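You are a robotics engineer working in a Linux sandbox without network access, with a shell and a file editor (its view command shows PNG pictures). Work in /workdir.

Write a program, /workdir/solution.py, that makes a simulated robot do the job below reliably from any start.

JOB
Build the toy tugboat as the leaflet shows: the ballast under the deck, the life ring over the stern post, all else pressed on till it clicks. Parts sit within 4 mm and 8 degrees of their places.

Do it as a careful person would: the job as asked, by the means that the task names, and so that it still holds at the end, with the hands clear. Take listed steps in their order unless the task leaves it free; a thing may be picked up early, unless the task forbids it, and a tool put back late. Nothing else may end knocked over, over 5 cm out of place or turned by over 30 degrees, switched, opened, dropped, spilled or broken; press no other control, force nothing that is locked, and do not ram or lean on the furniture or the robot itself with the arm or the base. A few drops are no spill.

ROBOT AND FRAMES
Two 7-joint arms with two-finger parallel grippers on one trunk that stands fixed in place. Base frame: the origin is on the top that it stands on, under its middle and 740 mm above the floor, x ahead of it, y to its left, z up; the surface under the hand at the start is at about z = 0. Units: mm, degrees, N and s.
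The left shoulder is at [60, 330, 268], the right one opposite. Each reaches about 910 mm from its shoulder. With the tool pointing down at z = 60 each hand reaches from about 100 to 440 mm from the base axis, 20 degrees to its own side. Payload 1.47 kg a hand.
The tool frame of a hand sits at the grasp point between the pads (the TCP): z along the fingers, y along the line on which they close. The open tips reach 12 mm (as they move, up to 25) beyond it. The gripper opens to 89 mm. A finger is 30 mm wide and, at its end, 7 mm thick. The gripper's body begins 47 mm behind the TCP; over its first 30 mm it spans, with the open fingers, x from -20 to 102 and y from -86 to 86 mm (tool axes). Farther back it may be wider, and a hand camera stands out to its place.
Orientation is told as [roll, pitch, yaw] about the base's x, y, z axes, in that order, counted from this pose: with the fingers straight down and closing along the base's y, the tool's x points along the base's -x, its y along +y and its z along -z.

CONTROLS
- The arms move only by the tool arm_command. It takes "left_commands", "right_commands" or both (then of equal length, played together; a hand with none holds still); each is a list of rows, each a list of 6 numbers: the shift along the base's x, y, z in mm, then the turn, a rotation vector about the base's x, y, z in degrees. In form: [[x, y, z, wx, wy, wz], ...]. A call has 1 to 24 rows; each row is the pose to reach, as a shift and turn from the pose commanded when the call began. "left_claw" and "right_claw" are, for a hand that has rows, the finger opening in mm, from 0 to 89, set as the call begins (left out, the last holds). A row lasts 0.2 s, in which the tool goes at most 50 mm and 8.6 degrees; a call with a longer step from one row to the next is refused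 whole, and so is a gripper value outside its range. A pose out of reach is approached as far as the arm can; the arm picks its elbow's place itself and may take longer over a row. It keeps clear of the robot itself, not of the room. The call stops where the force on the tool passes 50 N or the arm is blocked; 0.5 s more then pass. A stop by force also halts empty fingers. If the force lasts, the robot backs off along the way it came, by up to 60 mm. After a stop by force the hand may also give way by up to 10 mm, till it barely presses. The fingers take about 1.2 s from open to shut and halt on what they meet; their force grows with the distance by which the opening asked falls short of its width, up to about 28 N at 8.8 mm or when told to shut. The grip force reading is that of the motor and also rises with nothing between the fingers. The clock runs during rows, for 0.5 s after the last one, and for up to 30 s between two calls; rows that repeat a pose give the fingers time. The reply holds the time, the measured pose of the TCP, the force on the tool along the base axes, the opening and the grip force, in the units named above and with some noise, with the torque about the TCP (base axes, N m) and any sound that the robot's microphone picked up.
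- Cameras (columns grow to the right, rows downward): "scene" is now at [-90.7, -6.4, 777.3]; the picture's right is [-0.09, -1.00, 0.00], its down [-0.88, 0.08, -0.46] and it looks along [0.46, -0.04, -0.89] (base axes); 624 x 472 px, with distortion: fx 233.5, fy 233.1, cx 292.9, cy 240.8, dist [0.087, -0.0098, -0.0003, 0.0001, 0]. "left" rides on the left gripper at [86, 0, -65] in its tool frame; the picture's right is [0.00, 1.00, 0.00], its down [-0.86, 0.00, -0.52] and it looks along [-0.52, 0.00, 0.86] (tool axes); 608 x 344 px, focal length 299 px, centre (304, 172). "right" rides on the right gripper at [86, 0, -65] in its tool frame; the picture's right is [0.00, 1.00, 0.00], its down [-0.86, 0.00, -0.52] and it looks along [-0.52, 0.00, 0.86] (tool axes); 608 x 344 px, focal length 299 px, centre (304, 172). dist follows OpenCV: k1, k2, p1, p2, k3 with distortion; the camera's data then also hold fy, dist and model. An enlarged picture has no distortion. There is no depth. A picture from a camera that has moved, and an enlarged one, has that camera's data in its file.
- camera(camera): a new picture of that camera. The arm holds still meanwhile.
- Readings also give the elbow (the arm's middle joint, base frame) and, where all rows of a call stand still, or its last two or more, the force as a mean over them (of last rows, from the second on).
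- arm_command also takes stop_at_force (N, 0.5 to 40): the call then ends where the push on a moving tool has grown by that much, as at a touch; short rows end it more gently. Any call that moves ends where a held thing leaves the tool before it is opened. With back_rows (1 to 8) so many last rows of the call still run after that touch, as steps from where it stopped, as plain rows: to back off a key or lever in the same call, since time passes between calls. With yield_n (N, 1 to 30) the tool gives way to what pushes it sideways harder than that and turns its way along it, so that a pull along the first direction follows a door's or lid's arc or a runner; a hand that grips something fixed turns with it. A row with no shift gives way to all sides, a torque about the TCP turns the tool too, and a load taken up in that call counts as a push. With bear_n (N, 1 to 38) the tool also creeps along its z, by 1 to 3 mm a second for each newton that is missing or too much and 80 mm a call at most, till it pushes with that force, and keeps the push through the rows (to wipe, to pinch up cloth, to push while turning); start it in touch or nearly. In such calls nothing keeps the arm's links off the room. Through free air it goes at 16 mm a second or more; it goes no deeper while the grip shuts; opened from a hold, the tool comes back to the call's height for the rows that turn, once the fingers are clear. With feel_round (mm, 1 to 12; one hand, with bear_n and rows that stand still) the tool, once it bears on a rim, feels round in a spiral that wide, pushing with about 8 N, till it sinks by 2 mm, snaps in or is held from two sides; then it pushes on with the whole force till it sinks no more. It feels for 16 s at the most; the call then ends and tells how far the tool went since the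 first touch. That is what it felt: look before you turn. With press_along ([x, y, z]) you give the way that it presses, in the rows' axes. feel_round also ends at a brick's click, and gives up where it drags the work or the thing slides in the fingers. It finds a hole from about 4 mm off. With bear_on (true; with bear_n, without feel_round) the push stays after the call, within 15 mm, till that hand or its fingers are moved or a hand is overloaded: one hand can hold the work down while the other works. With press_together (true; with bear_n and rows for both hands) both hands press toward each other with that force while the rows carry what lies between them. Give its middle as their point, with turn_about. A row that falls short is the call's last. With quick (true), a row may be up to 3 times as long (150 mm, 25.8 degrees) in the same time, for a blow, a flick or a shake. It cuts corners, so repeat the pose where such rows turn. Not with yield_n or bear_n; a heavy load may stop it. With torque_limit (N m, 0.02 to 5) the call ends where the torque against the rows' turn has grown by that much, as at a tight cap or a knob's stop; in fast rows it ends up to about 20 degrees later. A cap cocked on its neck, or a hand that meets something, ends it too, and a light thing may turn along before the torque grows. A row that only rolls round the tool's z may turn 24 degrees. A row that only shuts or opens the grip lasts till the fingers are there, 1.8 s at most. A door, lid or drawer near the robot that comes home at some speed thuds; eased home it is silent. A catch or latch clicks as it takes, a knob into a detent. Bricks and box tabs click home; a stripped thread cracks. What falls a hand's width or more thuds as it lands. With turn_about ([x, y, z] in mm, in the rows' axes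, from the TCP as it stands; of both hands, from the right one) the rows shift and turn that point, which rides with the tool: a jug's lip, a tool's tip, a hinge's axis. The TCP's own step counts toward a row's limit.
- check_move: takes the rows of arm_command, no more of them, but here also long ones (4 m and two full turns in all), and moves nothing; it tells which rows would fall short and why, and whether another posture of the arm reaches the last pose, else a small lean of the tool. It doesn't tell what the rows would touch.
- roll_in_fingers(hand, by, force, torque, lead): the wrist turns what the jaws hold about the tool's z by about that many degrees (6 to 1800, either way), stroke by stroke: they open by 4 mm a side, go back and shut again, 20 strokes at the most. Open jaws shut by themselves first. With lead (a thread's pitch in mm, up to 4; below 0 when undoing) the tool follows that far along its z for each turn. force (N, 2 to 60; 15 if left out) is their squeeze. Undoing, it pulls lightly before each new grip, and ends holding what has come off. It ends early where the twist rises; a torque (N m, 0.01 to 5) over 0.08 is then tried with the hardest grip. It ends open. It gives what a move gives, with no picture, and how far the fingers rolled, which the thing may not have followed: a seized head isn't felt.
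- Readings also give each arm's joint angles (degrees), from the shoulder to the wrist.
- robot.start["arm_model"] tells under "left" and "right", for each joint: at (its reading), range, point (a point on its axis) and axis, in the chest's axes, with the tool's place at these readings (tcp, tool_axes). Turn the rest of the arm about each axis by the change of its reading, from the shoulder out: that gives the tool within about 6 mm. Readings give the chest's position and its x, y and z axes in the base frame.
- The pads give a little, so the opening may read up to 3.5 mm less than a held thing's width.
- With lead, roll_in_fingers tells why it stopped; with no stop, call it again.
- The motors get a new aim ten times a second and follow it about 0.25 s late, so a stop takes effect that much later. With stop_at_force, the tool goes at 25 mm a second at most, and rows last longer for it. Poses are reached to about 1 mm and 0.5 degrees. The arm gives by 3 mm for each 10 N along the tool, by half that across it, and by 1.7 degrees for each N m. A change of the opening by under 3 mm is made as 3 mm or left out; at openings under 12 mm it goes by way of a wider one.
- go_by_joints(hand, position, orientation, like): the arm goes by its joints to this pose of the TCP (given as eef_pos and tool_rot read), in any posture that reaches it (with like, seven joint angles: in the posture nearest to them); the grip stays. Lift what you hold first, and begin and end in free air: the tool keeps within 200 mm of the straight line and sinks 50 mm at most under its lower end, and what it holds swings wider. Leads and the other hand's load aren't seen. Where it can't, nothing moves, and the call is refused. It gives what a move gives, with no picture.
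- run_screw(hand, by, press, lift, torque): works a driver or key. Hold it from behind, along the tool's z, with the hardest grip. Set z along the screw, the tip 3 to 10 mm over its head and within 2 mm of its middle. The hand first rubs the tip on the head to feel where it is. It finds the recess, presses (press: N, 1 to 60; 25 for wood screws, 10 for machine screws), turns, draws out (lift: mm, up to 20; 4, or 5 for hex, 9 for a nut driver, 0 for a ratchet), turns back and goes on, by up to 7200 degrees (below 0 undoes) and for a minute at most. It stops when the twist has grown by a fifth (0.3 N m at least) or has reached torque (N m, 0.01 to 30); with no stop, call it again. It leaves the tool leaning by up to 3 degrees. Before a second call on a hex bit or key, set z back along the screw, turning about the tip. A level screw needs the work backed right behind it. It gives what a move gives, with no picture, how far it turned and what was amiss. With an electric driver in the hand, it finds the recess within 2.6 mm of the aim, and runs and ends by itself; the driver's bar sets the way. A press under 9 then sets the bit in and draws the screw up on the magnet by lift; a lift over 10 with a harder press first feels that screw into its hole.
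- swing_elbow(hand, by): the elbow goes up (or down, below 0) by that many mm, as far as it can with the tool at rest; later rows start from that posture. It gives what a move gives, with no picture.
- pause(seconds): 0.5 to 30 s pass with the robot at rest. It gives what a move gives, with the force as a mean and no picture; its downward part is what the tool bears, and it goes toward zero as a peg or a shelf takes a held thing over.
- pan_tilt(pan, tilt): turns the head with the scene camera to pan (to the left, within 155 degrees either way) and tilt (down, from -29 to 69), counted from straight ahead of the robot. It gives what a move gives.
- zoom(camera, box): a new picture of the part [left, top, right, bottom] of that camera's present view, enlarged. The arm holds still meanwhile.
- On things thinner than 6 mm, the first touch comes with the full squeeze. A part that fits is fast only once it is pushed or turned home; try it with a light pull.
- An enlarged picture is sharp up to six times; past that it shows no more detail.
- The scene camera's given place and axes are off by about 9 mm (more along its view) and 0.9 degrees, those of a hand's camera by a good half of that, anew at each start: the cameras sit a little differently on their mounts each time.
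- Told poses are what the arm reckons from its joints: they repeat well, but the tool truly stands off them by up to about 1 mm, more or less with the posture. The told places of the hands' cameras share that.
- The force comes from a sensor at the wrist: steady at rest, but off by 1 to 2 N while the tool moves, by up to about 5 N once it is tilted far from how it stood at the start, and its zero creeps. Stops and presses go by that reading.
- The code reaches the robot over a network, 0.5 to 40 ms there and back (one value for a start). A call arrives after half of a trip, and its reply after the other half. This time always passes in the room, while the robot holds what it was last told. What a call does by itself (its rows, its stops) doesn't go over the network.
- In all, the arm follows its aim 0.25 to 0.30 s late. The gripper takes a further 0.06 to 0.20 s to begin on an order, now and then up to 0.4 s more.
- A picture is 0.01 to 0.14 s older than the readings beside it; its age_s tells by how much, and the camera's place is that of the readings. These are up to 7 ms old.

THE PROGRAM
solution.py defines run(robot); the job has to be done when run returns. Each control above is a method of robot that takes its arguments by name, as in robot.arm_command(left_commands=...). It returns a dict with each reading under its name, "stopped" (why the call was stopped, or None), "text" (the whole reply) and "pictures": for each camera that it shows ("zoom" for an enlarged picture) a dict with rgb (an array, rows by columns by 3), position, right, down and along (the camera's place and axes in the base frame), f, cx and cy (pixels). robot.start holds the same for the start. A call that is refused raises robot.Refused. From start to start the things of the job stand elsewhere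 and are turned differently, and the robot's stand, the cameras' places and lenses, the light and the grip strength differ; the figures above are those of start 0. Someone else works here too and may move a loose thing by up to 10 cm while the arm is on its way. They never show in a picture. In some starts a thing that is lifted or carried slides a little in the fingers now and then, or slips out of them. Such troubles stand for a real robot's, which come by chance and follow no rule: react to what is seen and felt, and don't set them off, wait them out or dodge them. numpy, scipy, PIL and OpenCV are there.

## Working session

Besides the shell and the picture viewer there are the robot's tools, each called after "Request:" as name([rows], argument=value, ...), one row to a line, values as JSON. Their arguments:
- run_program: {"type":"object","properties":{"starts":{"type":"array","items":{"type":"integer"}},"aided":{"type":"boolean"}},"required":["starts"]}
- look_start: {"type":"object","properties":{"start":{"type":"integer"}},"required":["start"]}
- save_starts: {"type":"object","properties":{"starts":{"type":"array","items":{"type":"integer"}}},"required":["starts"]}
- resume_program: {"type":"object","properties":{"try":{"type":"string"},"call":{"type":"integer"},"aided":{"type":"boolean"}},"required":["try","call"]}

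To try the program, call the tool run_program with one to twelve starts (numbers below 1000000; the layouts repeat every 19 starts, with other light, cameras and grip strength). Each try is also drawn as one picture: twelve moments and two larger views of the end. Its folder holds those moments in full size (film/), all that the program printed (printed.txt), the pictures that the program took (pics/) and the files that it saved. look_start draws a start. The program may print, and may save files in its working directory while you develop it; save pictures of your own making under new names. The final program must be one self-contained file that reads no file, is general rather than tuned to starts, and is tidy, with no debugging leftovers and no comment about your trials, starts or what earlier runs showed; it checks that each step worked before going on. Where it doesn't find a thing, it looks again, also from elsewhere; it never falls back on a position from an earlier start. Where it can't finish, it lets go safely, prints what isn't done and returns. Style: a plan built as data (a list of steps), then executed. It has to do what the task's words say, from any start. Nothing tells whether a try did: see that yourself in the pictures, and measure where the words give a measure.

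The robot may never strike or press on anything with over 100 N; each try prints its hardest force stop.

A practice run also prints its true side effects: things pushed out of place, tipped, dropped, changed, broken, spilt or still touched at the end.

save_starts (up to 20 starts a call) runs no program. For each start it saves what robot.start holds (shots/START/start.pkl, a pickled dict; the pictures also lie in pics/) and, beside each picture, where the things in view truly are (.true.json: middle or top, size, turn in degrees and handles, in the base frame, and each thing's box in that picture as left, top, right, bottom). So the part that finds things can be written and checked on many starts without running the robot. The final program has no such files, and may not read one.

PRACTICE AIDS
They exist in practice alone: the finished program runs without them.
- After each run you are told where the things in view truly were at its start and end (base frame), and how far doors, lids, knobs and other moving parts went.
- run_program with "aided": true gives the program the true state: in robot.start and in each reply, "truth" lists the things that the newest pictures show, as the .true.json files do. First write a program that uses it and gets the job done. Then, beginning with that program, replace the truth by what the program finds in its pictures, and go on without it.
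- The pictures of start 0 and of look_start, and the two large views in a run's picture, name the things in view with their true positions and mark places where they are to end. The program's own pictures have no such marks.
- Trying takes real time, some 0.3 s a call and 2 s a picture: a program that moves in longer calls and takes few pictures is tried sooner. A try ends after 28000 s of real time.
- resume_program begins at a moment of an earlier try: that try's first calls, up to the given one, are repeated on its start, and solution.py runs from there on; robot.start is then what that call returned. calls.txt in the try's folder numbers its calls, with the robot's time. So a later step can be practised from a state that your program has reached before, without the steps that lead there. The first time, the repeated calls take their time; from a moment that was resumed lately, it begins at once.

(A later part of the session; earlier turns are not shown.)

```bash
cd /workdir; python3 dev/sum.py 038; grep -h "leant\|BUG\|touched" runs/038_*/trace.txt | head; awk '/== lamp/{f=1} f' runs/038_start1922/trace.txt | grep -v "   at \|elbow\|unwound\|cannot" | cut -c1-200 | head -70
```

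```text
038_start1906 705.0s ball:L deck:Lbb! funn:R{drop}*<#149 funnel slipped out of fingers.>XRbb! cabi:R~bbbTbbb! sail:gggR(-2)~b! life:R(-2) ftop:Rb! whee:R(-4)~bb! roof:RDRbbb! lamp:R{drop}*<#449 lamp slipped out of fingers.>XRb! 
038_start1922 1050.9s ball:L deck:Lb! funn:Rb! cabi:R(-2)bbb! sail:gggR~b! life:R ftop:R{drop}*<#288 funnel top slipped out of fingers.>XRb! whee:R~bb! roof:Rbb! lamp:R{drop}*<#415 lamp slipped out of fingers.>XR<#445 fingers didn't close on lamp as they should.>XR<#480 fingers didn't close on lamp as they should.>XR<#511 fingers didn't close on lamp as they should.>XR<#567 fingers didn't close on lamp as they should.>XR<#643 fingers didn't close on lamp as they should.>XDRAG<#714 no hand can take lamp where it lies.>XDRAG<#783 no hand can take lamp where it lies.>XRDR~bb! 
038_start1923 716.8s ball:L deck:Lbb! funn:Rb! cabi:R~b! sail:gggR{drop}*<#230 sailor slipped out of fingers.>XgggL(-2)~b! life:R ftop:R~b! whee:R<#372 wheelhouse needs another grasp.>R~bbb! roof:R~bb! lamp:R{drop}*<#456 lamp slipped out of fingers.>XRbbb! 
038_start1924 692.3s ball:L(-2) deck:Lbb! funn:Lbbb! cabi:L<#162 cabin needs another grasp.>L~bb! sail:gggL(-2)~b! life:L ftop:L{drop}*<#292 funnel top slipped out of fingers.>XR<#315 right hand fell short of its aim.>Rbbb! whee:R(-2)~bb! roof:Rbb! lamp:R{drop}*<#426 lamp slipped out of fingers.>XLb! 
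038_start1926 864.9s ball:L deck:Lbbb! funn:R{drop}<#148 funnel slipped out of fingers.>XLbb! cabi:R<#205 cabin needs another grasp.>Rbbb! sail:gggR(-2)~b! life:R ftop:Rbb! whee:R~bb! roof:Rbb! lamp:R{drop}*<#421 lamp slipped out of fingers.>XR<#451 fingers didn't close on lamp as they should.>XR<#486 fingers didn't close on lamp as they should.>XR<#509 lamp needs another grasp.>R<#523 fingers didn't close on lamp as they should.>XRDR~b! 
038_start1927 929.4s ball:L<#81 ballast slipped out of fingers.>XR deck:Lbb! funn:R{drop}<#186 funnel slipped out of fingers.>XLDRD(-2)Rbbb! cabi:R<#315 cabin needs another grasp.>Rbb! sail:gggL~b! life:R(2)(-3) ftop:Rb! whee:R<#463 wheelhouse needs another grasp.>R(-4)~bbb! roof:R<#506 fingers didn't get round roof.>XRbbb! lamp:R{drop}<#570 lamp slipped out of fingers.>XRbb! 
[ 559.1 #398] == lamp right [185. -40.  35.  -5.  14.   0.] w 16 top 169.0
[ 565.4 #402]   locate lamp [ 201.55 -445.42    4.2     0.      0.  ] 0.84 ([203.0, -445.0, 15.0], -93.0, 0)
[ 574.6 #408]   held lamp [ 201.77 -446.2     0.  ] [0.95, 0.92] gap 16.0
[ 576.8 #411] INJECT drop lamp [ 203. -420.  130.    7.    0.]
[ 577.9 #412]     right {}  [ 204.9 -422.1  161.1] F [ 1.   0.3 -0.2] gap 28.0 ['heard: thud']
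[ 582.9 #415] PRINT Setback: the lamp slipped out of the fingers.
[ 597.2 #431]   examine lamp lead [ 249. -387.   12.] -> [ 249.1 -387.1   12.2] [33.1 90. ] 0.95 3 ([250.0, -387.0, 12.0], -54.0, 90)
[ 597.2 #433] == lamp right [203. -18.  35. -35.  15.   0.] w 20.0 top 153.0
[ 615.1 #438]   locate lamp [ 257.38 -381.4    12.2    27.76   90.  ] 0.93 ([250.0, -387.0, 12.0], -54.0, 90)
[ 626.4 #445]   not held lamp [ 258.23 -381.53   27.68] [1.0, 1.0] gap 21.6
[ 626.4 #445] PRINT Setback: the fingers didn't close on the lamp as they should.
[ 647.6 #466]   examine lamp lead [ 249. -385.   12.] -> [ 249.5 -386.5   12.2] [-52.8  90. ] 0.94 3 ([250.0, -386.0, 12.0], -54.0, 90)
[ 647.6 #468] == lamp right [203. -18.  35. -35.  15.   0.] w 20.0 top 153.0
[ 665.5 #473]   locate lamp [ 257.83 -380.77   12.2   -53.43   90.  ] 0.91 ([250.0, -386.0, 12.0], -54.0, 90)
[ 677.0 #480]   not held lamp [ 259.24 -380.56  -55.06] [1.0, 1.0] gap 22.0
[ 677.0 #480] PRINT Setback: the fingers didn't close on the lamp as they should.
[ 692.1 #497]   examine lamp lead [ 250. -385.   12.] -> [ 250.2 -385.9   12.2] [-152.9   90. ] 0.95 3 ([251.0, -386.0, 12.0], -53.0, 90)
[ 692.1 #499] == lamp right [203. -17.  35. -36.  15.  -0.] w 20.0 top 153.0
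[ 709.4 #504]   locate lamp [ 258.39 -380.26   12.2  -141.61   90.  ] 0.89 ([251.0, -386.0, 12.0], -53.0, 90)
[ 720.9 #511]   not held lamp [ 259.3  -380.25 -140.24] [1.0, 1.0] gap 22.0
[ 720.9 #511] PRINT Setback: the fingers didn't close on the lamp as they should.
[ 735.0 #527]   examine lamp lead [ 250. -385.   12.] -> [ 250.6 -385.7   12.2] [27.6 90. ] 0.93 3 ([251.0, -386.0, 12.0], -54.0, 90)
[ 753.7 #556] == lamp right [204. -17.  35. -36.  15.   0.] w 20.0 top 350.0
[ 759.2 #560]   locate lamp [ 258.79 -379.92   12.2     2.23   90.  ] 0.95 ([251.0, -386.0, 12.0], -54.0, 90)
[ 770.4 #567]   not held lamp [ 259.42 -380.18    3.16] [1.0, 1.0] gap 22.0
[ 770.4 #567] PRINT Setback: the fingers didn't close on the lamp as they should.
[ 790.7 #586]   examine lamp lead [ 250. -385.   12.] -> [ 250.8 -385.5   12.2] [-121.8   90. ] 0.96 3 ([252.0, -385.0, 12.0], -54.0, 90)
[ 806.8 #632] == lamp right [204. -17.  35. -36.  15.  -0.] w 20.0 top 351.0
[ 814.0 #636]   locate lamp [ 259.08 -379.75   12.2  -118.52   90.  ] 1.0 ([252.0, -385.0, 12.0], -54.0, 90)
[ 826.6 #643]   not held lamp [ 259.95 -379.26  -98.  ] [1.0, 1.0] gap 22.0
[ 826.6 #643] PRINT Setback: the fingers didn't close on the lamp as they should.
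[ 843.7 #662]   examine lamp lead [ 251. -384.   12.] -> [ 251.6 -384.5   12.2] [21.9 90. ] 0.95 3 ([252.0, -384.0, 12.0], -54.0, 90)
[ 876.0 #712]     right {'stop_at_force': 3} stop [ 244.7 -382.    46.7] F [0.9 0.7 0.9] gap 0.0 []
[ 878.2 #713]     right {'bear_n': 4}  [ 273.9 -399.2   41.7] F [ 0.8  0.8 -0.2] gap 0.0 []
[ 878.2 #713]   drag [ 30. -18.   0.]
[ 879.9 #714] PRINT Setback: no hand can take the lamp where it lies.
[ 895.1 #731]   examine lamp lead [ 256. -388.   12.] -> [ 257.2 -388.3   12.2] [-48.  90.] 0.94 3 ([258.0, -388.0, 12.0], -49.0, 90)
[ 927.1 #781]     right {'stop_at_force': 3} stop [ 249.8 -385.9   46.8] F [1.2 0.7 0.8] gap 0.0 []
[ 929.2 #782]     right {'bear_n': 4}  [ 280.  -403.5   42.4] F [ 0.9  1.  -0.3] gap 0.0 []
[ 929.2 #782]   drag [ 30. -18.   0.]
[ 930.9 #783] PRINT Setback: no hand can take the lamp where it lies.
[ 951.0 #803]   examine lamp lead [ 266. -392.   12.] -> [ 266.4 -392.7   12.2] [89.7 90. ] 0.97 3 ([267.0, -393.0, 12.0], 136.0, 90)
[ 951.0 #805] == lamp right [212. -19.  34.  65.  -0.   0.] w 16 top 150.0
[ 965.4 #810]   locate lamp [ 273.56 -385.49   12.2    58.7    90.  ] 0.96 ([267.0, -393.0, 12.0], 136.0, 90)
[ 974.6 #816]   held lamp [ 273.65 -385.3    51.46] [1.0, 1.0] gap 16.0
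[ 982.5 #819]   put down [ 307.07 -207.07    8.    135.     90.  ]
[ 982.5 #820]   slip lamp [ 0.07 -0.   -0.    0.    0.    0.  ] 0.96
[ 989.5 #822]     right {'stop_at_force': 3} stop [ 295.1 -194.9   30.3] F [0.9 0.6 0.9] gap 16.0 []
[ 993.1 #830] == lamp right [270.  31.  29. -76.  -8.   0.] w 16 top 152.0
[ 997.7 #834]   locate lamp [ 308.6  -206.17    8.    130.3    90.  ] 0.99 ([302.0, -197.0, 8.0], 46.0, 90)
[1006.9 #840]   held lamp [ 308.8  -205.95  126.85] [0.95, 0.96] gap 16.0
[1015.6 #847]   insert lamp [326.  57. 126.  -5.  82.  -0.] [ 34.  51.  28.  84.  -4. 131.  19.]
[1017.0 #850]   slip lamp [-0.    0.    0.22  0.    0.    0.  ] 0.94
[1017.0 #851]   hull [227.18 -85.27  96.49] [0.94] ([226.0, -83.0, 33.0], 97.0, 0)
[1019.8 #854]   slip lamp [ 0.   -0.   -0.08  0.    0.    0.  ] 0.92
[1019.8 #854]   offset lamp [ 0.1  0.4 17.3]
[1023.3 #856]     right {'stop_at_force': 3} stop [238.6 -57.5 133.2] F [-0.4  0.6 -0.3] gap 16.0 []
[1023.3 #857]   slip lamp [ 0.   -0.   -0.39 -0.    0.    0.  ] 1.0
[1023.3 #857]   offset lamp [-0.   0.2  6.4]
[1029.0 #858]     right {'stop_at_force': 10}  [238.5 -57.1 131.3] F [ 0.7  1.5 -0.5] gap 16.0 []
[1031.1 #859]     right {'stop_at_force': 3} stop [238.9 -56.8 128. ] F [0.1 1.  0.5] gap 16.0 []
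[1031.1 #860]   slip lamp [ 0.   -0.   -0.01 -0.    0.    0.  ] 1.0
[1031.1 #860]   offset lamp [0.1 0.  1.3]
[1032.8 #861]     right {'bear_n': 18}  [238.7 -56.9 127.5] F [ 3.1  3.2 18. ] gap 16.0 []
[1034.2 #862]     right {'bear_n': 24}  [238.8 -57.  126.3] F [ 3.7  5.4 23.1] gap 16.0 ['heard: snap']
[1035.5 #863]     right {'bear_n': 2}  [239.2 -56.3 126.6] F [0.1 0.2 0. ] gap 16.0 []
[1037.5 #865] MOUNTED lamp
[1043.1 #870]   hull [227.06 -84.36  96.08] [0.94] ([228.0, -81.0, 33.0], 96.0, 0)
[1043.1 #870] inspect [('deck', 0.98, 0.1), ('funnel', 0.82, 0.5), ('cabin', 0.96, 0.1), ('sailor', 0.83, 0.1), ('life ring', 1.0, 0.4), ('funnel top', 0.97, 0.3), ('roof', 0.99, 0.2), ('lamp', 1.0, 0
[1050.9 #873] PRINT The tugboat is built.
```

```bash
cd /workdir; wc -l src/*; cat build.sh; cat src/20_toy.py
```

```text
   177 src/10_geometry.py
    96 src/20_toy.py
   326 src/30_vision.py
   127 src/34_colours.py
    57 src/36_relief.py
    78 src/38_arm.py
   189 src/40_hand.py
   167 src/42_planning.py
   127 src/50_table.py
   709 src/60_job.py
  2053 total
#!/bin/sh
# usage: build.sh [dev [drops shifts]]
cd /workdir
python3 - <<'PY'
import glob
open('solution.py','w').write('\n\n\n'.join(open(f).read().strip('\n') for f in sorted(glob.glob('src/[1-6]*.py')))+'\n')
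PY
if [ "$1" = dev ]; then cat dev/dbg.py dev/hooks.py >> solution.py; fi
if [ -n "$2" ]; then echo "NDROP,NSHIFT=$2,$3" >> solution.py; cat dev/faults.py >> solution.py; fi
python3 -c "import solution" && rm -rf __pycache__

# ---------------------------------------------------------------- the toy
# A thing's frame lies in the middle of its foot, x toward the bow. The hull's lies under its well.

ONE_WAY, TWO_WAYS, ANY_WAY = (0,), (0, 180), tuple(range(0, 360, 15))
UPRIGHT, ON_END, ON_SIDE, UPSIDE_DOWN = (0, 0, 0), (0, 90, 0), (90, 0, 0), (180, 0, 0)
TRAY_FLOOR = 4.2


@dataclass(frozen=True)
class Grip:
    """An upright strip of a part, from `low` to `high`, on which the pads may close at these yaws."""
    width: float
    low: float
    high: float
    yaws: tuple = ANY_WAY
    x: float = 0.0


@dataclass(frozen=True, eq=False)
class Thing:
    name: str
    shape: list
    tones: tuple
    same_at: tuple = ONE_WAY     # the yaws at which it is the same
    rests: tuple = (UPRIGHT,)    # the turns in which it can lie
    grips: tuple = ()
    seat: tuple = (0, 0, 0)      # its place on the hull
    entry: float = 0.0           # how high above its seat it meets what guides it there
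    clicks: bool = True
    steepest: float = 31.0       # how far the tool may lean as it puts it on its seat
    motley: float = 0.4          # the share of it that may show other colours than its tones

    @cached_property
    def points(self):
        return np.vstack([body.points for body in solids(self.shape)])

    @cached_property
    def height(self):
        return self.points[:, 2].max()

    @cached_property
    def middle(self):
        return np.array([0, 0, self.height / 2])

    @cached_property
    def lyings(self):
        """Its poses at rest over the origin, but for those that only repeat another."""
        poses = []
        for rest in self.rests:
            lying = frame(turn=rest) @ frame(-self.middle)
            lying = raised(lying, -carry(lying, self.points)[:, 2].min())
            on_axis = rest in (UPRIGHT, UPSIDE_DOWN)
            span = 360 // len(self.same_at) if on_axis else 360
            poses += [level(0, 0, 0, yaw) @ lying for yaw in range(0, span, 15)]
        return poses


TRAY = Thing("tray", [prism(oblong(230, 170, 13), 0, 11, creases=(1,)),
                      Rim(oblong(223, 163, 10), 11, floor=TRAY_FLOOR)], ("mint",), TWO_WAYS)
HULL = Thing("hull", [prism(boat_line(-96, 100, 84, 11), 33.2, 35.7),
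                      prism(boat_line(-94, 98, 82, 11), 0, 33, outlined=False),
                      Rim(oblong(60, 40, 0.05), 35.7, floor=16), peg(6, 35.7, 66, -64), peg(3.9, 35.7, 58, 58)],
             ("red",), motley=0.7)
BALLAST = Thing("ballast", [Solid([(oblong(56, 36, 0.5), 0), (oblong(58, 38, 1.5), 1), (oblong(58, 38, 1.5), 7.5),
                                   (oblong(56, 36, 0.5), 8.5)]), peg(7, 8.5, 18.5)],
                ("grey",), TWO_WAYS, (UPRIGHT, ON_END, ON_SIDE, UPSIDE_DOWN),
                (Grip(14, 9.4, 17.5), Grip(38, 1.2, 7.5, TWO_WAYS)), (0, 0, 16), 20, clicks=False, steepest=16)
DECK = Thing("deck", [prism(boat_line(-82, 80, 54, 9), 0, 8.3, creases=(1,)), Rim(circle(6.6, -64), 8.3),
                      Rim(circle(4.5, 58), 8.3), peg(5.9, 8.3, 20, -32), stud(29.6, 21.6, 8.3, 14, 12)],
             ("wood", "pale"), ONE_WAY, (UPRIGHT,),
             (Grip(54, 1, 8.3, TWO_WAYS, -12), Grip(21.6, 9, 14, TWO_WAYS, 12)), (0, 0, 36.2), 30)
FUNNEL = Thing("funnel", [turned([(12, 0), (12, 42.2)], creases=(0,)), peg(8, 42.2, 49), Rim(circle(6.4), 0)],
               ("yellow",), ANY_WAY, (UPRIGHT, ON_END, UPSIDE_DOWN), (Grip(24, 4, 42),), (-32, 0, 45), 12)
CABIN = Thing("cabin", [prism(oblong(48, 42, 4.6), 0, 26, creases=(0, 1)), stud(23.8, 15.7, 26, 32),
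                        Rim(oblong(31, 23, 1), 0)],
              ("white",), TWO_WAYS, (UPRIGHT, ON_END, ON_SIDE, UPSIDE_DOWN),
              (Grip(42, 6, 26, TWO_WAYS), Grip(48, 6, 26, (90, 270))), (12, 0, 45), 6)
SAILOR = Thing("sailor", [turned([(9, 0), (9, 16.8), (5, 22)]), turned([(5, 22), (7, 26), (7, 31)], outlined=False),
                          turned([(7.4, 31), (8.3, 33.3), (7.3, 36)], creases=(2,))],
               ("navy", "white"), ANY_WAY, (UPRIGHT, ON_END), (Grip(18, 4, 16.8),), (58, 0, 45), 13)
RING = Thing("life ring", [turned([(13.8, 0), (16, 2.2), (16, 7.4), (13.8, 9.6)])],
             ("orange",), ANY_WAY, (UPRIGHT,), (Grip(31, 0.9, 7.4),), (-64, 0, 45), 21, clicks=False)
FUNNEL_TOP = Thing("funnel top", [turned([(13, 0), (13, 14)], creases=(1,)), Rim(circle(8.4), 14)],
                   ("black",), ANY_WAY, (UPRIGHT, ON_END), (Grip(25.4, 2, 14),), (-32, 0, 87), 7)
WHEELHOUSE = Thing("wheelhouse", [prism(oblong(36, 34, 3.8), 0, 24, creases=(0, 1)), stud(24, 15.9, 24, 30),
                                  Rim(oblong(25, 17, 1), 0)],
                   ("blue",), TWO_WAYS, (UPRIGHT, ON_END, ON_SIDE, UPSIDE_DOWN),
                   (Grip(34, 6, 24, TWO_WAYS), Grip(36, 6, 24, (90, 270))), (12, 0, 71), 6)
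ROOF = Thing("roof", [prism(oblong(44, 40, 6), 0, 9.5, creases=(1,)), peg(3.9, 9.5, 18)],
             ("red",), TWO_WAYS, (UPRIGHT, ON_END, ON_SIDE),
             (Grip(40, 1.5, 9.5, TWO_WAYS), Grip(44, 1.5, 9.5, (90, 270))), (12, 0, 95), 6)
LAMP = Thing("lamp", [turned([(8, 0), (8, 15.5), (6.6, 20)], creases=(0, 2)), Rim(circle(4.5), 0)],
             ("green",), ANY_WAY, (UPRIGHT, ON_END, UPSIDE_DOWN), (Grip(16, 3, 15.5),), (12, 0, 105), 8)
EYES_AT, EYES_APART = (7.2, 29.0), 44    # the sailor's eyes: their radius and height, and the degrees between them
PARTS = (BALLAST, DECK, FUNNEL, CABIN, SAILOR, RING, FUNNEL_TOP, WHEELHOUSE, ROOF, LAMP)
```

```bash
cd /workdir; cat src/60_job.py
```

```text
# ---------------------------------------------------------------- getting about

PARKED = (380, 80, 350, 0, 0, 0)
LOOKOUTS = [(radius, bearing, 400, 0, -25, 0) for radius, bearing in ((270, 30), (470, -5), (330, -55), (250, -15))]


@dataclass
class Load:
    """A part in a hand; `held` is its pose in the tool's frame."""
    hand: Hand
    part: Thing
    width: float
    held: np.ndarray
    misses: int = 0

    @property
    def points(self):
        return carry(self.held, self.part.points)

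    @property
    def pose(self):
        return self.hand.pose @ self.held

    @property
    def is_sidelong(self):
        return lean_of(self.held) < 135

    @property
    def hides_boat(self):
        return self.part is DECK or self.is_sidelong

    def tool_for(self, pose):
        return pose @ inverse(self.held)


class Mover:
    """Takes the hands over the table, one at a time."""

    def __init__(self, robot):
        readings = dict(robot.start)
        self.hands = [Hand(robot, readings, side) for side in ("left", "right")]
        self.table, self.load = Table(), None
        self.hints = {}    # where to look first for the things that have been lost

    def stance(self, hand, stance):
        """A stance of the left arm as a pose of either hand."""
        return hand.arm.poses(np.multiply(stance, [1, np.sign(hand.arm.foot[1]), 1, 1, 1, 1]))

    def is_parked(self, hand):
        return distance(hand.pose, self.stance(hand, PARKED)) < 30

    def park(self, hand):
        if self.is_parked(hand):
            return
        parked = self.stance(hand, PARKED)
        with suppress(Setback):
            self.travel(hand, parked)
        if not self.is_parked(hand):
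            self.step(hand, raised(hand.pose, max(380 - hand.pose[2, 3], 0)), pace=25)
            hand.go_by_joints(parked)
        elif hand.swivel > 25:
            with suppress(Setback):
                hand.go_by_joints(parked)

    def wake(self):
        """Raises the hands and turns their cameras outward."""
        for hand in self.hands:
            first = hand.arm.stances(hand.pose)
            wrist = -hand.arm.axes[0, 2] * hand.joints[6]
            first[3] = wrist + wrap(first[3] - wrist)
            self.step(hand, raised(hand.pose, max(340 - first[2], 0)), pace=25)
            first[2] = hand.pose[2, 3]
            hand.follow(hand.arm.poses(np.linspace(first, [*first[:3], 0, 0, 0], 200)))

    def clear(self):
        """Takes both hands out of the way."""
        for hand in sorted(self.hands, key=lambda hand: -abs(hand.pose[1, 3])):
            self.park(hand)

    def other_than(self, hand):
        return next(other for other in self.hands if other is not hand)

    def make_way(self, hand):
        self.park(self.other_than(hand))

    def outline(self, hand, gap=None, load=None):
        """The points of a hand and of what it holds, which may slide a little."""
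        gap = min(round(hand.gap if gap is None else gap), 79)
        if load is None:
            load = self.load.points if self.load and self.load.hand is hand else np.zeros((0, 3))
        return np.vstack([finger_points(gap, 1.0)[::5], body_points(gap), load, load + [0, 0, 6]])

    def find_way(self, hand, legs, relief):
        """A way for the first of some legs, if the arm can go them all.

        A leg is the pose at its end, the pose to which the tool sinks from there, and the hand's points."""
        start, marks, ways = hand.pose, [], []
        for end, goal, points in legs:
            found = routes(hand.arm, start, end, points, relief, self.table.top())[:3]
            way = next((way for way in found if hand.can([*marks, *way[::25], goal])), None)
            if way is None:
                return None
            start, marks, ways = goal, [*marks, *way[::25], goal], [*ways, way]
        return ways[0]

    def go(self, hand, way, end, claw=None):
        """Rises to a way, follows it and sinks to its end."""
        arrived = distance(hand.pose, way[0]) < 3 or not hand.move(way[0], pace=25)["stopped"]
        arrived = arrived and hand.follow(way, claw)
        arrived = arrived and (distance(hand.pose, end) < 3 or not hand.move(end, pace=25)["stopped"])
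        self.check_load()
        if not arrived or distance(hand.pose, end) > 6:
            raise Setback(f"the {hand.side} hand fell short of its aim")
        with suppress(Setback):
            hand.lift_elbow()

    def step(self, hand, end, pace):
        """A short, straight move."""
        stopped = hand.move(end, pace)["stopped"]
        self.check_load()
        if stopped or distance(hand.pose, end) > 4:
            raise Setback(f"the {hand.side} hand fell short of its aim")

    def travel(self, hand, end):
        way = self.find_way(hand, [(end, end, self.outline(hand))], self.table.relief())
        if way is None:
            raise Setback(f"the {hand.side} hand has no free way")
        self.go(hand, way, end)

    def visit(self, hand, poses, costs):
        """Goes to the best of some poses that the hand can get to."""
        self.make_way(hand)
        relief = self.table.relief()
        costs = costs + strain(hand.arm, poses, min(round(hand.gap), 79), relief)
        for pose in poses[np.argsort(costs)[:min(10, np.isfinite(costs).sum())]]:
            way = self.find_way(hand, [(pose, pose, self.outline(hand))], relief)
            if way is not None:
                return self.go(hand, way, pose)
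        raise Setback(f"the {hand.side} hand can't get to where it has to")

    def look_at(self, hand, point, reach, twist=0, tilts=(-30, -15, 0), aside=0, leeway=180):
        poses = vantages(hand.arm, point, reach, tilts, aside)
        off = np.abs(wrap(hand.arm.stances(poses)[:, 3] - twist))
        self.visit(hand, poses, np.where(off <= leeway, off / 12, np.inf))

    def hand_for(self, point):
        if self.load:
            return self.load.hand
        reaches = [np.linalg.norm((point - hand.arm.foot)[:2]) for hand in self.hands]
        costs = [abs(own - 380) + 3 * max(260 - other, 0) + 100 * self.is_parked(hand)
                 for hand, own, other in zip(self.hands, reaches, reaches[::-1])]
        return self.hands[np.argmin(costs)]

    def check_load(self):
        load = self.load
        if load and load.hand.gap < load.width - 4:
            self.load, self.hints[load.part] = None, load.pose
            load.hand.call("pause", seconds=2)
            raise Setback(f"the {load.part.name} slipped out of the fingers")


# ---------------------------------------------------------------- finding things

class Finder(Mover):
    """Keeps what is known of the table true."""

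    sights = ()

    def survey(self):
        """Looks over the whole table."""
        sights = []
        for hand in [self.load.hand] if self.load else sorted(self.hands, key=self.is_parked):
            self.make_way(hand)
            self.open_up(hand)
            views = []
            for stance in LOOKOUTS:
                self.travel(hand, self.stance(hand, stance))
                views.append(hand.look())
            hand.wood = wood_tint(views)
            sights += [Sight(view) for view in views]
        if not self.load:
            self.sights, self.table.unknown = sights, carve(sights)
        self.table.notice(sights, self.load and self.load.part)
        return sights

    def open_up(self, hand):
        """Takes empty fingers out of the camera's view."""
        if not self.load and hand.gap < 80:
            hand.grip(89)

    def glance(self, point, twist):
        """Looks over the table round a point."""
        hand = self.hand_for(point)
        self.look_at(hand, point * [1, 1, 0], 350, twist, tilts=(-30, -15))
        self.open_up(hand)
        sights = [Sight(hand.look())]
        self.table.notice(sights, self.load and self.load.part)
        return sights

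    def search(self, thing):
        """Makes sure that a thing's place is known: looks where it last was, then everywhere."""
        table, hint, examined = self.table, self.hints.get(thing), []
        looks = [] if hint is None else [partial(self.glance, hint[:3, 3], twist) for twist in (0, 90, -90)]
        for look in (*looks, self.survey):
            if thing in table.places:
                return
            try:
                sights = look()
            except Setback:
                continue
            if thing is HULL:
                continue
            table.places.pop(thing, None)
            for lead in table.leads(sights, thing, hint):
                if thing not in table.places and len(examined) < 6 and all(
                        np.linalg.norm(carry(lead, thing.middle) - middle) > 20 for middle in examined):
                    examined.append(carry(lead, thing.middle))
                    self.examine(thing, lead)
        if thing not in table.places:
            raise Setback(f"the {thing.name} is nowhere to be seen")

    def examine(self, part, lead):
        """Looks from three sides at a part that may lie askew, and notes its place if it is there."""
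        table, middle, views, sights = self.table, carry(lead, part.middle), [], []
        hand = self.hand_for(middle)
        for twist in (-80, 0, 80, 140, -140):
            if len(views) < 3:
                with suppress(Setback):
                    self.look_at(hand, middle, 210, twist, tilts=(-15, 0), leeway=35)
                    views.append(hand.look(carry(lead, part.points), 25))
                    sights.append(Sight(hand.look()))
        if views:
            pose, share = measure_freely(views, part, lead, table.around(part), table.floors(part))
            if share > 0.7 and any(sight.bears_out(part, pose) for sight in sights):
                table.places[part] = pose
                table.faced.discard(part)

    def lose(self, thing, why):
        self.hints[thing] = self.table.places.pop(thing)
        raise Setback(why)

    def hidden_by(self, thing):
        """The shapes that may hide a thing."""
        return self.table.around(thing) + ([(self.load.part.shape, self.load.pose)] if self.load else [])

    def locate(self, hand, part):
        """Measures a loose part closely from where the hand is, however it lies."""
        table, known = self.table, self.table.places[part]
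        sight, guesses = Sight(hand.look()), []
        for _, pose in sight.sightings(part, table.floors(part)):
            if len(guesses) < 5 and all(angle_between(pose, other) > 35 for other in guesses):
                guesses.append(pose)
        view = hand.look(carry(guesses[0] if guesses else known, part.points), 12)
        others = table.around(part)
        fits = [measure_widely(view, part, known, others), *(measure(view, part, guess, others) for guess in guesses)]
        pose, share = fits[0] if fits[0][1] > 0.85 and part in self.hints else likeliest([view], part, fits, others)
        if share < 0.6:
            self.lose(part, f"the {part.name} isn't where it was")
        if distance(pose, known) > 12:
            table.faced.discard(part)
        yaws = range(360) if part.same_at is ANY_WAY else part.same_at
        table.places[part] = min((pose @ level(0, 0, 0, yaw) for yaw in yaws), key=lambda p: angle_between(p, known))
        table.notice([sight], part)

    def track_boat(self, hand, view=None):
        """Measures the boat anew: in a close picture if that will do, else in one of all of it. Gives that."""
        table = self.table
        boat, known, others = table.model(HULL), table.places[HULL], self.hidden_by(HULL)
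        pose, share = measure(view, boat, known, others, 3.0) if view else (known, 0.0)
        if share < 0.75:
            view = hand.look(carry(known, boat.points), 10)
            pose, share = measure_widely(view, boat, known, others)
        if share < 0.65:
            self.lose(HULL, "the hull isn't where it was")
        table.places[HULL] = pose
        return view

    def calibrate(self, side):
        """Finds how a hand's camera sits on its mount, from the hull as seen in four ways."""
        hand = next(hand for hand in self.hands if hand.side == side)
        self.search(HULL)
        hull, views = self.table.places[HULL], []
        for twist, aside in ((-100, 0), (0, -90), (0, 90), (100, 0)):
            self.look_at(hand, carry(hull, HULL.middle), 220, twist, (0,), aside)
            views.append(hand.look(carry(hull, HULL.points), 35))
        hand.learn_mount(views)
        pose, share = fit_mount(views, level(*hull[:2, 3], 0, yaw_of(hull)))
        if share < 0.78:
            hand.correction = np.eye(4)
            self.lose(HULL, "the hull didn't show alike from all sides")
        self.table.places[HULL] = pose

    def chart(self):
        """Reads the survey's pictures again, now that the cameras are known."""
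        hull = self.table.places[HULL]
        self.table.unknown, self.table.places = carve(self.sights), {HULL: hull}
        self.table.notice(self.sights, HULL)

    def face(self, part):
        """Goes round the sailor till its eyes show, and notes where it looks."""
        table = self.table
        hand = self.hand_for(table.places[part][:3, 3])
        for twist in (0, -70, -140, 70, 140):
            try:
                self.look_at(hand, carry(table.places[part], part.middle), 160, twist, (0, 15, 30), leeway=35)
            except Setback:
                continue
            self.locate(hand, part)
            place = table.places[part]
            if lean_of(place) > 1:
                return
            yaw = gaze(hand.look(carry(place, part.points), 2), place, table.around(part))
            if yaw is not None:
                table.places[part] = level(*place[:3, 3], yaw)
                return table.faced.add(part)


# ---------------------------------------------------------------- taking and putting

class Builder(Finder):
    """Puts the parts on the boat."""

    def __init__(self, robot):
        super().__init__(robot)
        self.tried = {part: [] for part in PARTS}    # the grasps tried so far, as (hand, the tool's pose)
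        self.doubts = []

    def spots(self, part, place):
        return self.table.spots(part, place[:3, 3], [hand.arm.foot for hand in self.hands])

    def goal_sets(self, part, place, mount, relief):
        """Where a part may go, the best first: its seat, a free spot on which it stands, its seat with the
        tool at any slant, a spot on which it lies. Gives the goals, how hard it is to go on from each of
        them, and how far the tool may lean on the part."""
        seats, spots, grasps = self.table.seats(part), self.spots(part, place), grasps_of(part)

        def strains_at(poses):
            return np.array([strain_table(hand.arm, grasps, poses, relief) for hand in self.hands])

        def rated(poses, onward):
            goals = [shifted(pose, (*spot, 0)) for spot in spots for pose in poses]
            strains = strains_at(goals)
            prospects = (strains + onward + [grasp.cost for grasp in grasps]).min((0, 2))
< truncated lines 345-400 >
...the pose in which they touch it."""
        poses = hand.arm.poses_at(crown, (-14, -7, 0, 7, 14, 21, 28))
        twist, tilt = hand.arm.stances(poses)[:, 3:5].round().T
        tips = np.c_[np.sign(tilt) * (FINGER_WIDTH / 2 - 1), 0 * tilt, 0 * tilt + finger_reach(0)]
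        poses[:, :3, 3] -= (poses[:, :3, :3] @ tips[..., None])[..., 0]
        costs = strain(hand.arm, raised(poses, 1), 0, relief) + np.abs(twist - hand.arm.stances(hand.pose)[3]) / 60
        hand.grip(0)
        self.visit(hand, raised(poses, 45), costs)
        return raised(hand.pose, -45)

    def drag(self, part):
        """Draws a part toward free ground under the finger tips."""
        place, relief = self.table.places[part], self.table.relief(part)
        points, pulls = carry(place, part.points), np.c_[circle(35, corners=12), np.zeros(12)]
        swept = points + pulls[:, None, None] * np.array([0.3, 0.6, 1])[:, None, None]
        crowding = sum(np.maximum(relief.under(heights, swept) - swept[..., 2], 0).mean((1, 2))
                       for heights in (relief.exact, relief.spread, relief.wide))
        crown = np.r_[carry(place, part.middle)[:2], points[:, 2].max()]
        hand = self.hand_for(crown)
        crowding += np.abs(np.linalg.norm((crown + pulls - hand.arm.foot)[:, :2], axis=1) - 380) / 70
        goal, idle = self.point_at(hand, crown, relief), hand.force
        if hand.touch(raised(goal, -np.ptp(points[:, 2])), pace=2):
            hand.drag(pulls[crowding.argmin()], idle)
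        self.withdraw(hand)

    def fetch(self, part, mount):
        table = self.table
        for hand in self.hands:
            if hand.swivel > 75:
                self.park(hand)
        hand, grasp, way = self.choose_grasp(part, mount)
        planned = table.places[part] @ grasp.tool
        self.tried[part].append((hand, planned))
        self.go(hand, way, raised(planned, 60), grasp.width + OPEN_BY)
        self.locate(hand, part)
        place = table.places[part]
        take = place @ grasp.tool
        if (distance(take, planned) > 15 or angle_between(take, planned) > 20
                or np.isinf(grasp_strains(hand.arm, [grasp], place, table.relief(part))[0])):
            self.tried[part].pop()
            raise Setback(f"the {part.name} needs another grasp")
        self.step(hand, raised(take, 45), pace=15)
        hand.touch(take, pace=2)
        pose, share = measure(hand.look(carry(place, part.points), 8), part, place, table.around(part), 3.0)
        if distance(hand.pose, take) > 2 or share < 0.55 or distance(pose, place) > 3:
            self.withdraw(hand)
            self.lose(part, f"the fingers didn't get round the {part.name}")
        hand.grip(0)
        view = hand.look(carry(place, part.points), 8)
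        pose, share = measure(view, part, pose, table.around(part), 2.0)
        if abs(hand.gap - grasp.width) > 1.6 or share < 0.5:
            self.let_go(hand, grasp.width + OPEN_BY)
            self.lose(part, f"the fingers didn't close on the {part.name} as they should")
        self.load = Load(hand, part, grasp.width, inverse(view.tool) @ pose)
        del table.places[part]
        self.step(hand, raised(take, 60), pace=20)

    def withdraw(self, hand):
        hand.move(raised(hand.pose, max(50, self.table.top() + 25 - hand.pose[2, 3])), pace=20)

    def let_go(self, hand, opening):
        hand.grip(opening)
        self.load = None
        self.withdraw(hand)

    def deliver(self, mount):
        """Takes the load to its seat; failing that, to a free spot."""
        load, table = self.load, self.table
        hand, part, relief = load.hand, load.part, table.relief()
        grasp = Grasp(inverse(load.held), load.width, 0)
        for goals, prospects, steepest in self.goal_sets(part, load.pose, mount and load.misses < 3, relief):
            options = transfers(hand.arm, [grasp], barred([grasp], steepest + 3), goals, prospects, relief)
            for _, _, goal in sorted(options, key=lambda option: option[0])[:8]:
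                end = load.tool_for(self.above(part, goal))
                way = self.find_way(hand, [(end, load.tool_for(goal), self.outline(hand, load.width))], relief)
                if way is not None:
                    self.go(hand, way, end)
                    seated = distance(goal, table.seat(part)) < 1
                    return self.insert(inverse(table.places[HULL]) @ goal) if seated else self.put_down(goal)
        self.release()
        raise Setback(f"there was no way on with the {part.name}")

    def release(self):
        """Lowers the load till it touches: over free ground, with the fingers downward, if the hand can get there."""
        load = self.load
        hand = load.hand
        spots = [level(*spot, 110) for spot in self.spots(load.part, load.pose)]
        stances = hand.arm.stances(np.array([hand.pose, *spots]))
        stances[:, 3:] = stances[0, 3:] * ([1, 0, 0] if lean_of(hand.pose) < 135 else 1)
        with suppress(Setback):
            self.visit(hand, hand.arm.poses(stances), 10.0 * (np.arange(len(stances)) == 0))
        hand.touch(raised(hand.pose, -hand.pose[2, 3]), pace=2)
        self.hints[load.part] = load.pose
        self.let_go(hand, load.width + OPEN_BY)

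    def follow_slip(self, view):
        """Measures where the load now sits in the fingers."""
        load = self.load
        pose, share = measure_slip(view, load.part, view.tool @ load.held, self.table.around(load.part))
        if share > 0.6:
            load.held = inverse(view.tool) @ pose

    def put_down(self, goal):
        load = self.load
        hand = load.hand
        self.follow_slip(hand.look(carry(load.pose, load.part.points), 12))
        self.step(hand, load.tool_for(raised(goal, 12)), pace=15)
        hand.touch(load.tool_for(raised(goal, -10)), pace=1)
        self.check_load()
        self.table.places[load.part] = goal
        self.let_go(hand, load.width + OPEN_BY)

    def offset(self, on_hull):
        """Measures the load and what it is to sit on in one picture. Gives how far it is from its seat."""
        load, table = self.load, self.table
        hand, part = load.hand, load.part
        self.check_load()
        view = hand.look(np.vstack([carry(pose, part.points) for pose in (load.pose, table.seat(part))]), 22)
        self.follow_slip(view)
        if not load.hides_boat:
            self.track_boat(hand, view)
        return (load.pose - table.places[HULL] @ on_hull)[:3, 3]

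    def insert(self, on_hull):
        """Lowers the load onto its seat, presses it home and lets go."""
        load, table = self.load, self.table
        hand, part = load.hand, load.part

        def over_seat(height):
            return load.tool_for(raised(table.places[HULL] @ on_hull, height))

        height, before = load.pose[2, 3] - part.seat[2], table.places[HULL]
        if load.hides_boat:
            self.step_aside(hand)
        self.follow_slip(hand.look(carry(load.pose, part.points), 12))
        self.track_boat(hand)
        if distance(table.places[HULL], before) > 25 or angle_between(table.places[HULL], before) > 10:
            raise Setback("the hull has been moved")
        self.step(hand, over_seat(height), pace=25)
        self.step(hand, over_seat(part.entry + 10), pace=15)
        if np.linalg.norm(self.offset(on_hull)[:2]) > 6:
            raise Setback("the hull has been moved")
        self.step(hand, over_seat(part.entry + 3), pace=5)
        clicks, idle, held = hand.clicks, hand.force, load.held
        if not self.work_in(on_hull):
            load.misses, load.held = load.misses + 1, held
            hand.move(raised(hand.pose, part.entry + 10), pace=8)
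            self.check_load()
            self.follow_slip(hand.look(carry(load.pose, part.points), 22))
            raise Setback(f"the {part.name} didn't go onto its seat")
        if part.clicks and hand.clicks <= clicks:
            self.press(hand, idle, (18, 24, 29))
        self.let_go(hand, load.width + 7)
        table.places[part] = table.places[HULL] @ on_hull
        if hand.clicks > clicks:
            table.add_to_boat(part)

    def step_aside(self, hand):
        """Takes the load out of the way between the camera and the hull."""
        backs = (120, 50, 0) if self.load.is_sidelong else (0,)
        for back in backs:
            sides = np.array([hand.pose @ frame((0, side, -back)) for side in (-70, 0, 70) if side or back > 100])
            strains = strain(hand.arm, sides, self.load.width, self.table.relief())
            if np.isfinite(strains).any() and hand.can([sides[strains.argmin()]]):
                return self.step(hand, sides[strains.argmin()], pace=40)

    def work_in(self, on_hull):
        """Lowers the load and stirs it where it catches. Gives whether it has come to rest on its seat."""
        hand, radii, lowest = self.load.hand, [0.8, 1.5, 2.2, 3.0], self.load.part.entry + 10
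        while radii:
            hand.touch(raised(hand.aim, -lowest - 6))
            *aside, height = self.offset(on_hull)
            if height < 3 or np.hypot(*aside) > 4:
                return abs(height) < 3 and np.hypot(*aside) < 4
            hand.stir(radii[0] if height < lowest - 0.7 else radii.pop(0))
            lowest = min(lowest, height)
        return False

    def press(self, hand, idle, forces):
        """Pushes harder and harder till it clicks or the fingers slide, then eases off."""
        clicks, height = hand.clicks, hand.pose[2, 3]
        for force in forces:
            hand.bear(force, idle)
            if hand.clicks > clicks or hand.pose[2, 3] < height - 6:
                break
        hand.bear(2, idle)

    def press_from_above(self, hand, part):
        """Presses a part home with the tips of the shut fingers. Gives whether it clicked."""
        table = self.table
        crown = carry(table.seat(part), (12, 0, 14) if part is DECK else (0, 0, part.height))
        before, relief = table.places[HULL], table.relief()
        try:
            goal = self.point_at(hand, crown, relief)
        except Setback:
            hand = self.other_than(hand)
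            goal = self.point_at(hand, crown, relief)
        self.check_seat(hand, part)
        goal = table.places[HULL] @ inverse(before) @ goal
        self.step(hand, raised(goal, 8), pace=15)
        clicks, idle = hand.clicks, hand.force
        if hand.touch(raised(goal, -8)):
            self.press(hand, idle, (20, 29, 36, 42, 45))
        self.withdraw(hand)
        self.check_seat(hand, part)
        return hand.clicks > clicks

    def check_seat(self, hand, part):
        """Makes sure that a part shows on its seat; till it clicks, it may stand a little higher."""
        table = self.table
        on_hull = inverse(table.places[HULL]) @ table.places[part]
        view = self.track_boat(hand)
        known = table.places[HULL] @ level(*on_hull[:2, 3], part.seat[2], yaw_of(on_hull))
        pose, share = best_of(measure(view, part, raised(known, rise), table.around(part), 3.0) for rise in (0, 1.5))
        table.places[part] = level(*pose[:2, 3], part.seat[2], yaw_of(pose))
        if share < 0.5 or not table.is_seated(part):
            self.lose(part, f"the {part.name} isn't on its seat")

    def secure(self, part):
        """Adds a part that is on its seat to the boat; if it has still to click, presses it home first."""
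        seat = self.table.seat(part)
        hand = min(self.hands, key=lambda hand: distance(hand.pose, seat))
        if distance(hand.pose, seat) > 130:
            hand = self.hand_for(seat[:3, 3])
            self.look_at(hand, seat[:3, 3], 200)
        self.check_seat(hand, part)
        if part.clicks and not any(self.press_from_above(hand, part) for _ in range(2)):
            self.doubts.append(f"the {part.name} made no click")
        self.table.add_to_boat(part)

    def mount(self, part):
        table = self.table
        for turn in range(6):
            self.search(HULL)
            ready = True
            if not self.load:
                self.search(part)
                if table.is_seated(part):
                    return self.secure(part)
                if part is SAILOR and part not in table.faced:
                    if lean_of(table.places[part]) < 1:
                        self.face(part)
                    ready = part in table.faced or turn > 3
                self.fetch(part, ready)
            self.deliver(ready)
            if part in table.mounted:
                return
        raise Setback(f"the {part.name} can't be taken to its seat")

    def inspect(self):
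        """Looks at the boat from its sides till every part has shown on its seat, but for the two that
        the deck and the roof cover."""
        table, unseen = self.table, [part for part in PARTS if part not in (BALLAST, WHEELHOUSE)]
        self.search(HULL)
        hand = self.hand_for(table.places[HULL][:3, 3])
        for twist in (0, -80, 80):
            with suppress(Setback):
                self.look_at(hand, carry(table.places[HULL], (0, 0, 60)), 230, twist, tilts=(15, 25))
            self.open_up(hand)
            view = self.track_boat(hand)
            fits = {part: measure(view, part, table.seat(part), table.around(part), 2.0) for part in unseen}
            unseen = [part for part, (pose, share) in fits.items()
                      if share < 0.7 or distance(pose, table.seat(part)) > 3]
            if not unseen:
                return
        self.doubts += [f"the {part.name} didn't show on its seat" for part in unseen]

    def give_up(self):
        """Puts down what is in the hand and takes the hands away."""
        with suppress(*TROUBLES):
            if self.load:
                self.release()
        with suppress(*TROUBLES):
            self.clear()


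# ---------------------------------------------------------------- the plan

TROUBLES = (Setback, ArithmeticError, LookupError, ValueError, RuntimeError, cv2.error)
TRIES = 10
PLAN = [
    (Builder.wake,),
    (Builder.clear,),
    (Builder.survey,),
    (Builder.calibrate, "right"),
    (Builder.calibrate, "left"),
    (Builder.chart,),
    *((Builder.mount, part) for part in PARTS),
    (Builder.inspect,),
    (Builder.clear,),
]


def run(robot):
    builder = Builder(robot)
    for action, *arguments in PLAN:
        for attempt in range(TRIES):
            try:
                if attempt % 3 == 2 and not builder.load:
                    builder.clear()
                action(builder, *arguments)
                break
            except TROUBLES as trouble:
                print(f"Setback: {trouble}.")
        else:
            builder.give_up()
            missing = ", ".join(part.name for part in builder.table.missing()) or "nothing"
            print(f"Gave up at the step '{action.__name__}'. Not on the boat: {missing}.")
            return
    print(f"Maybe not done: {'; '.join(builder.doubts)}." if builder.doubts else "The tugboat is built.")
```

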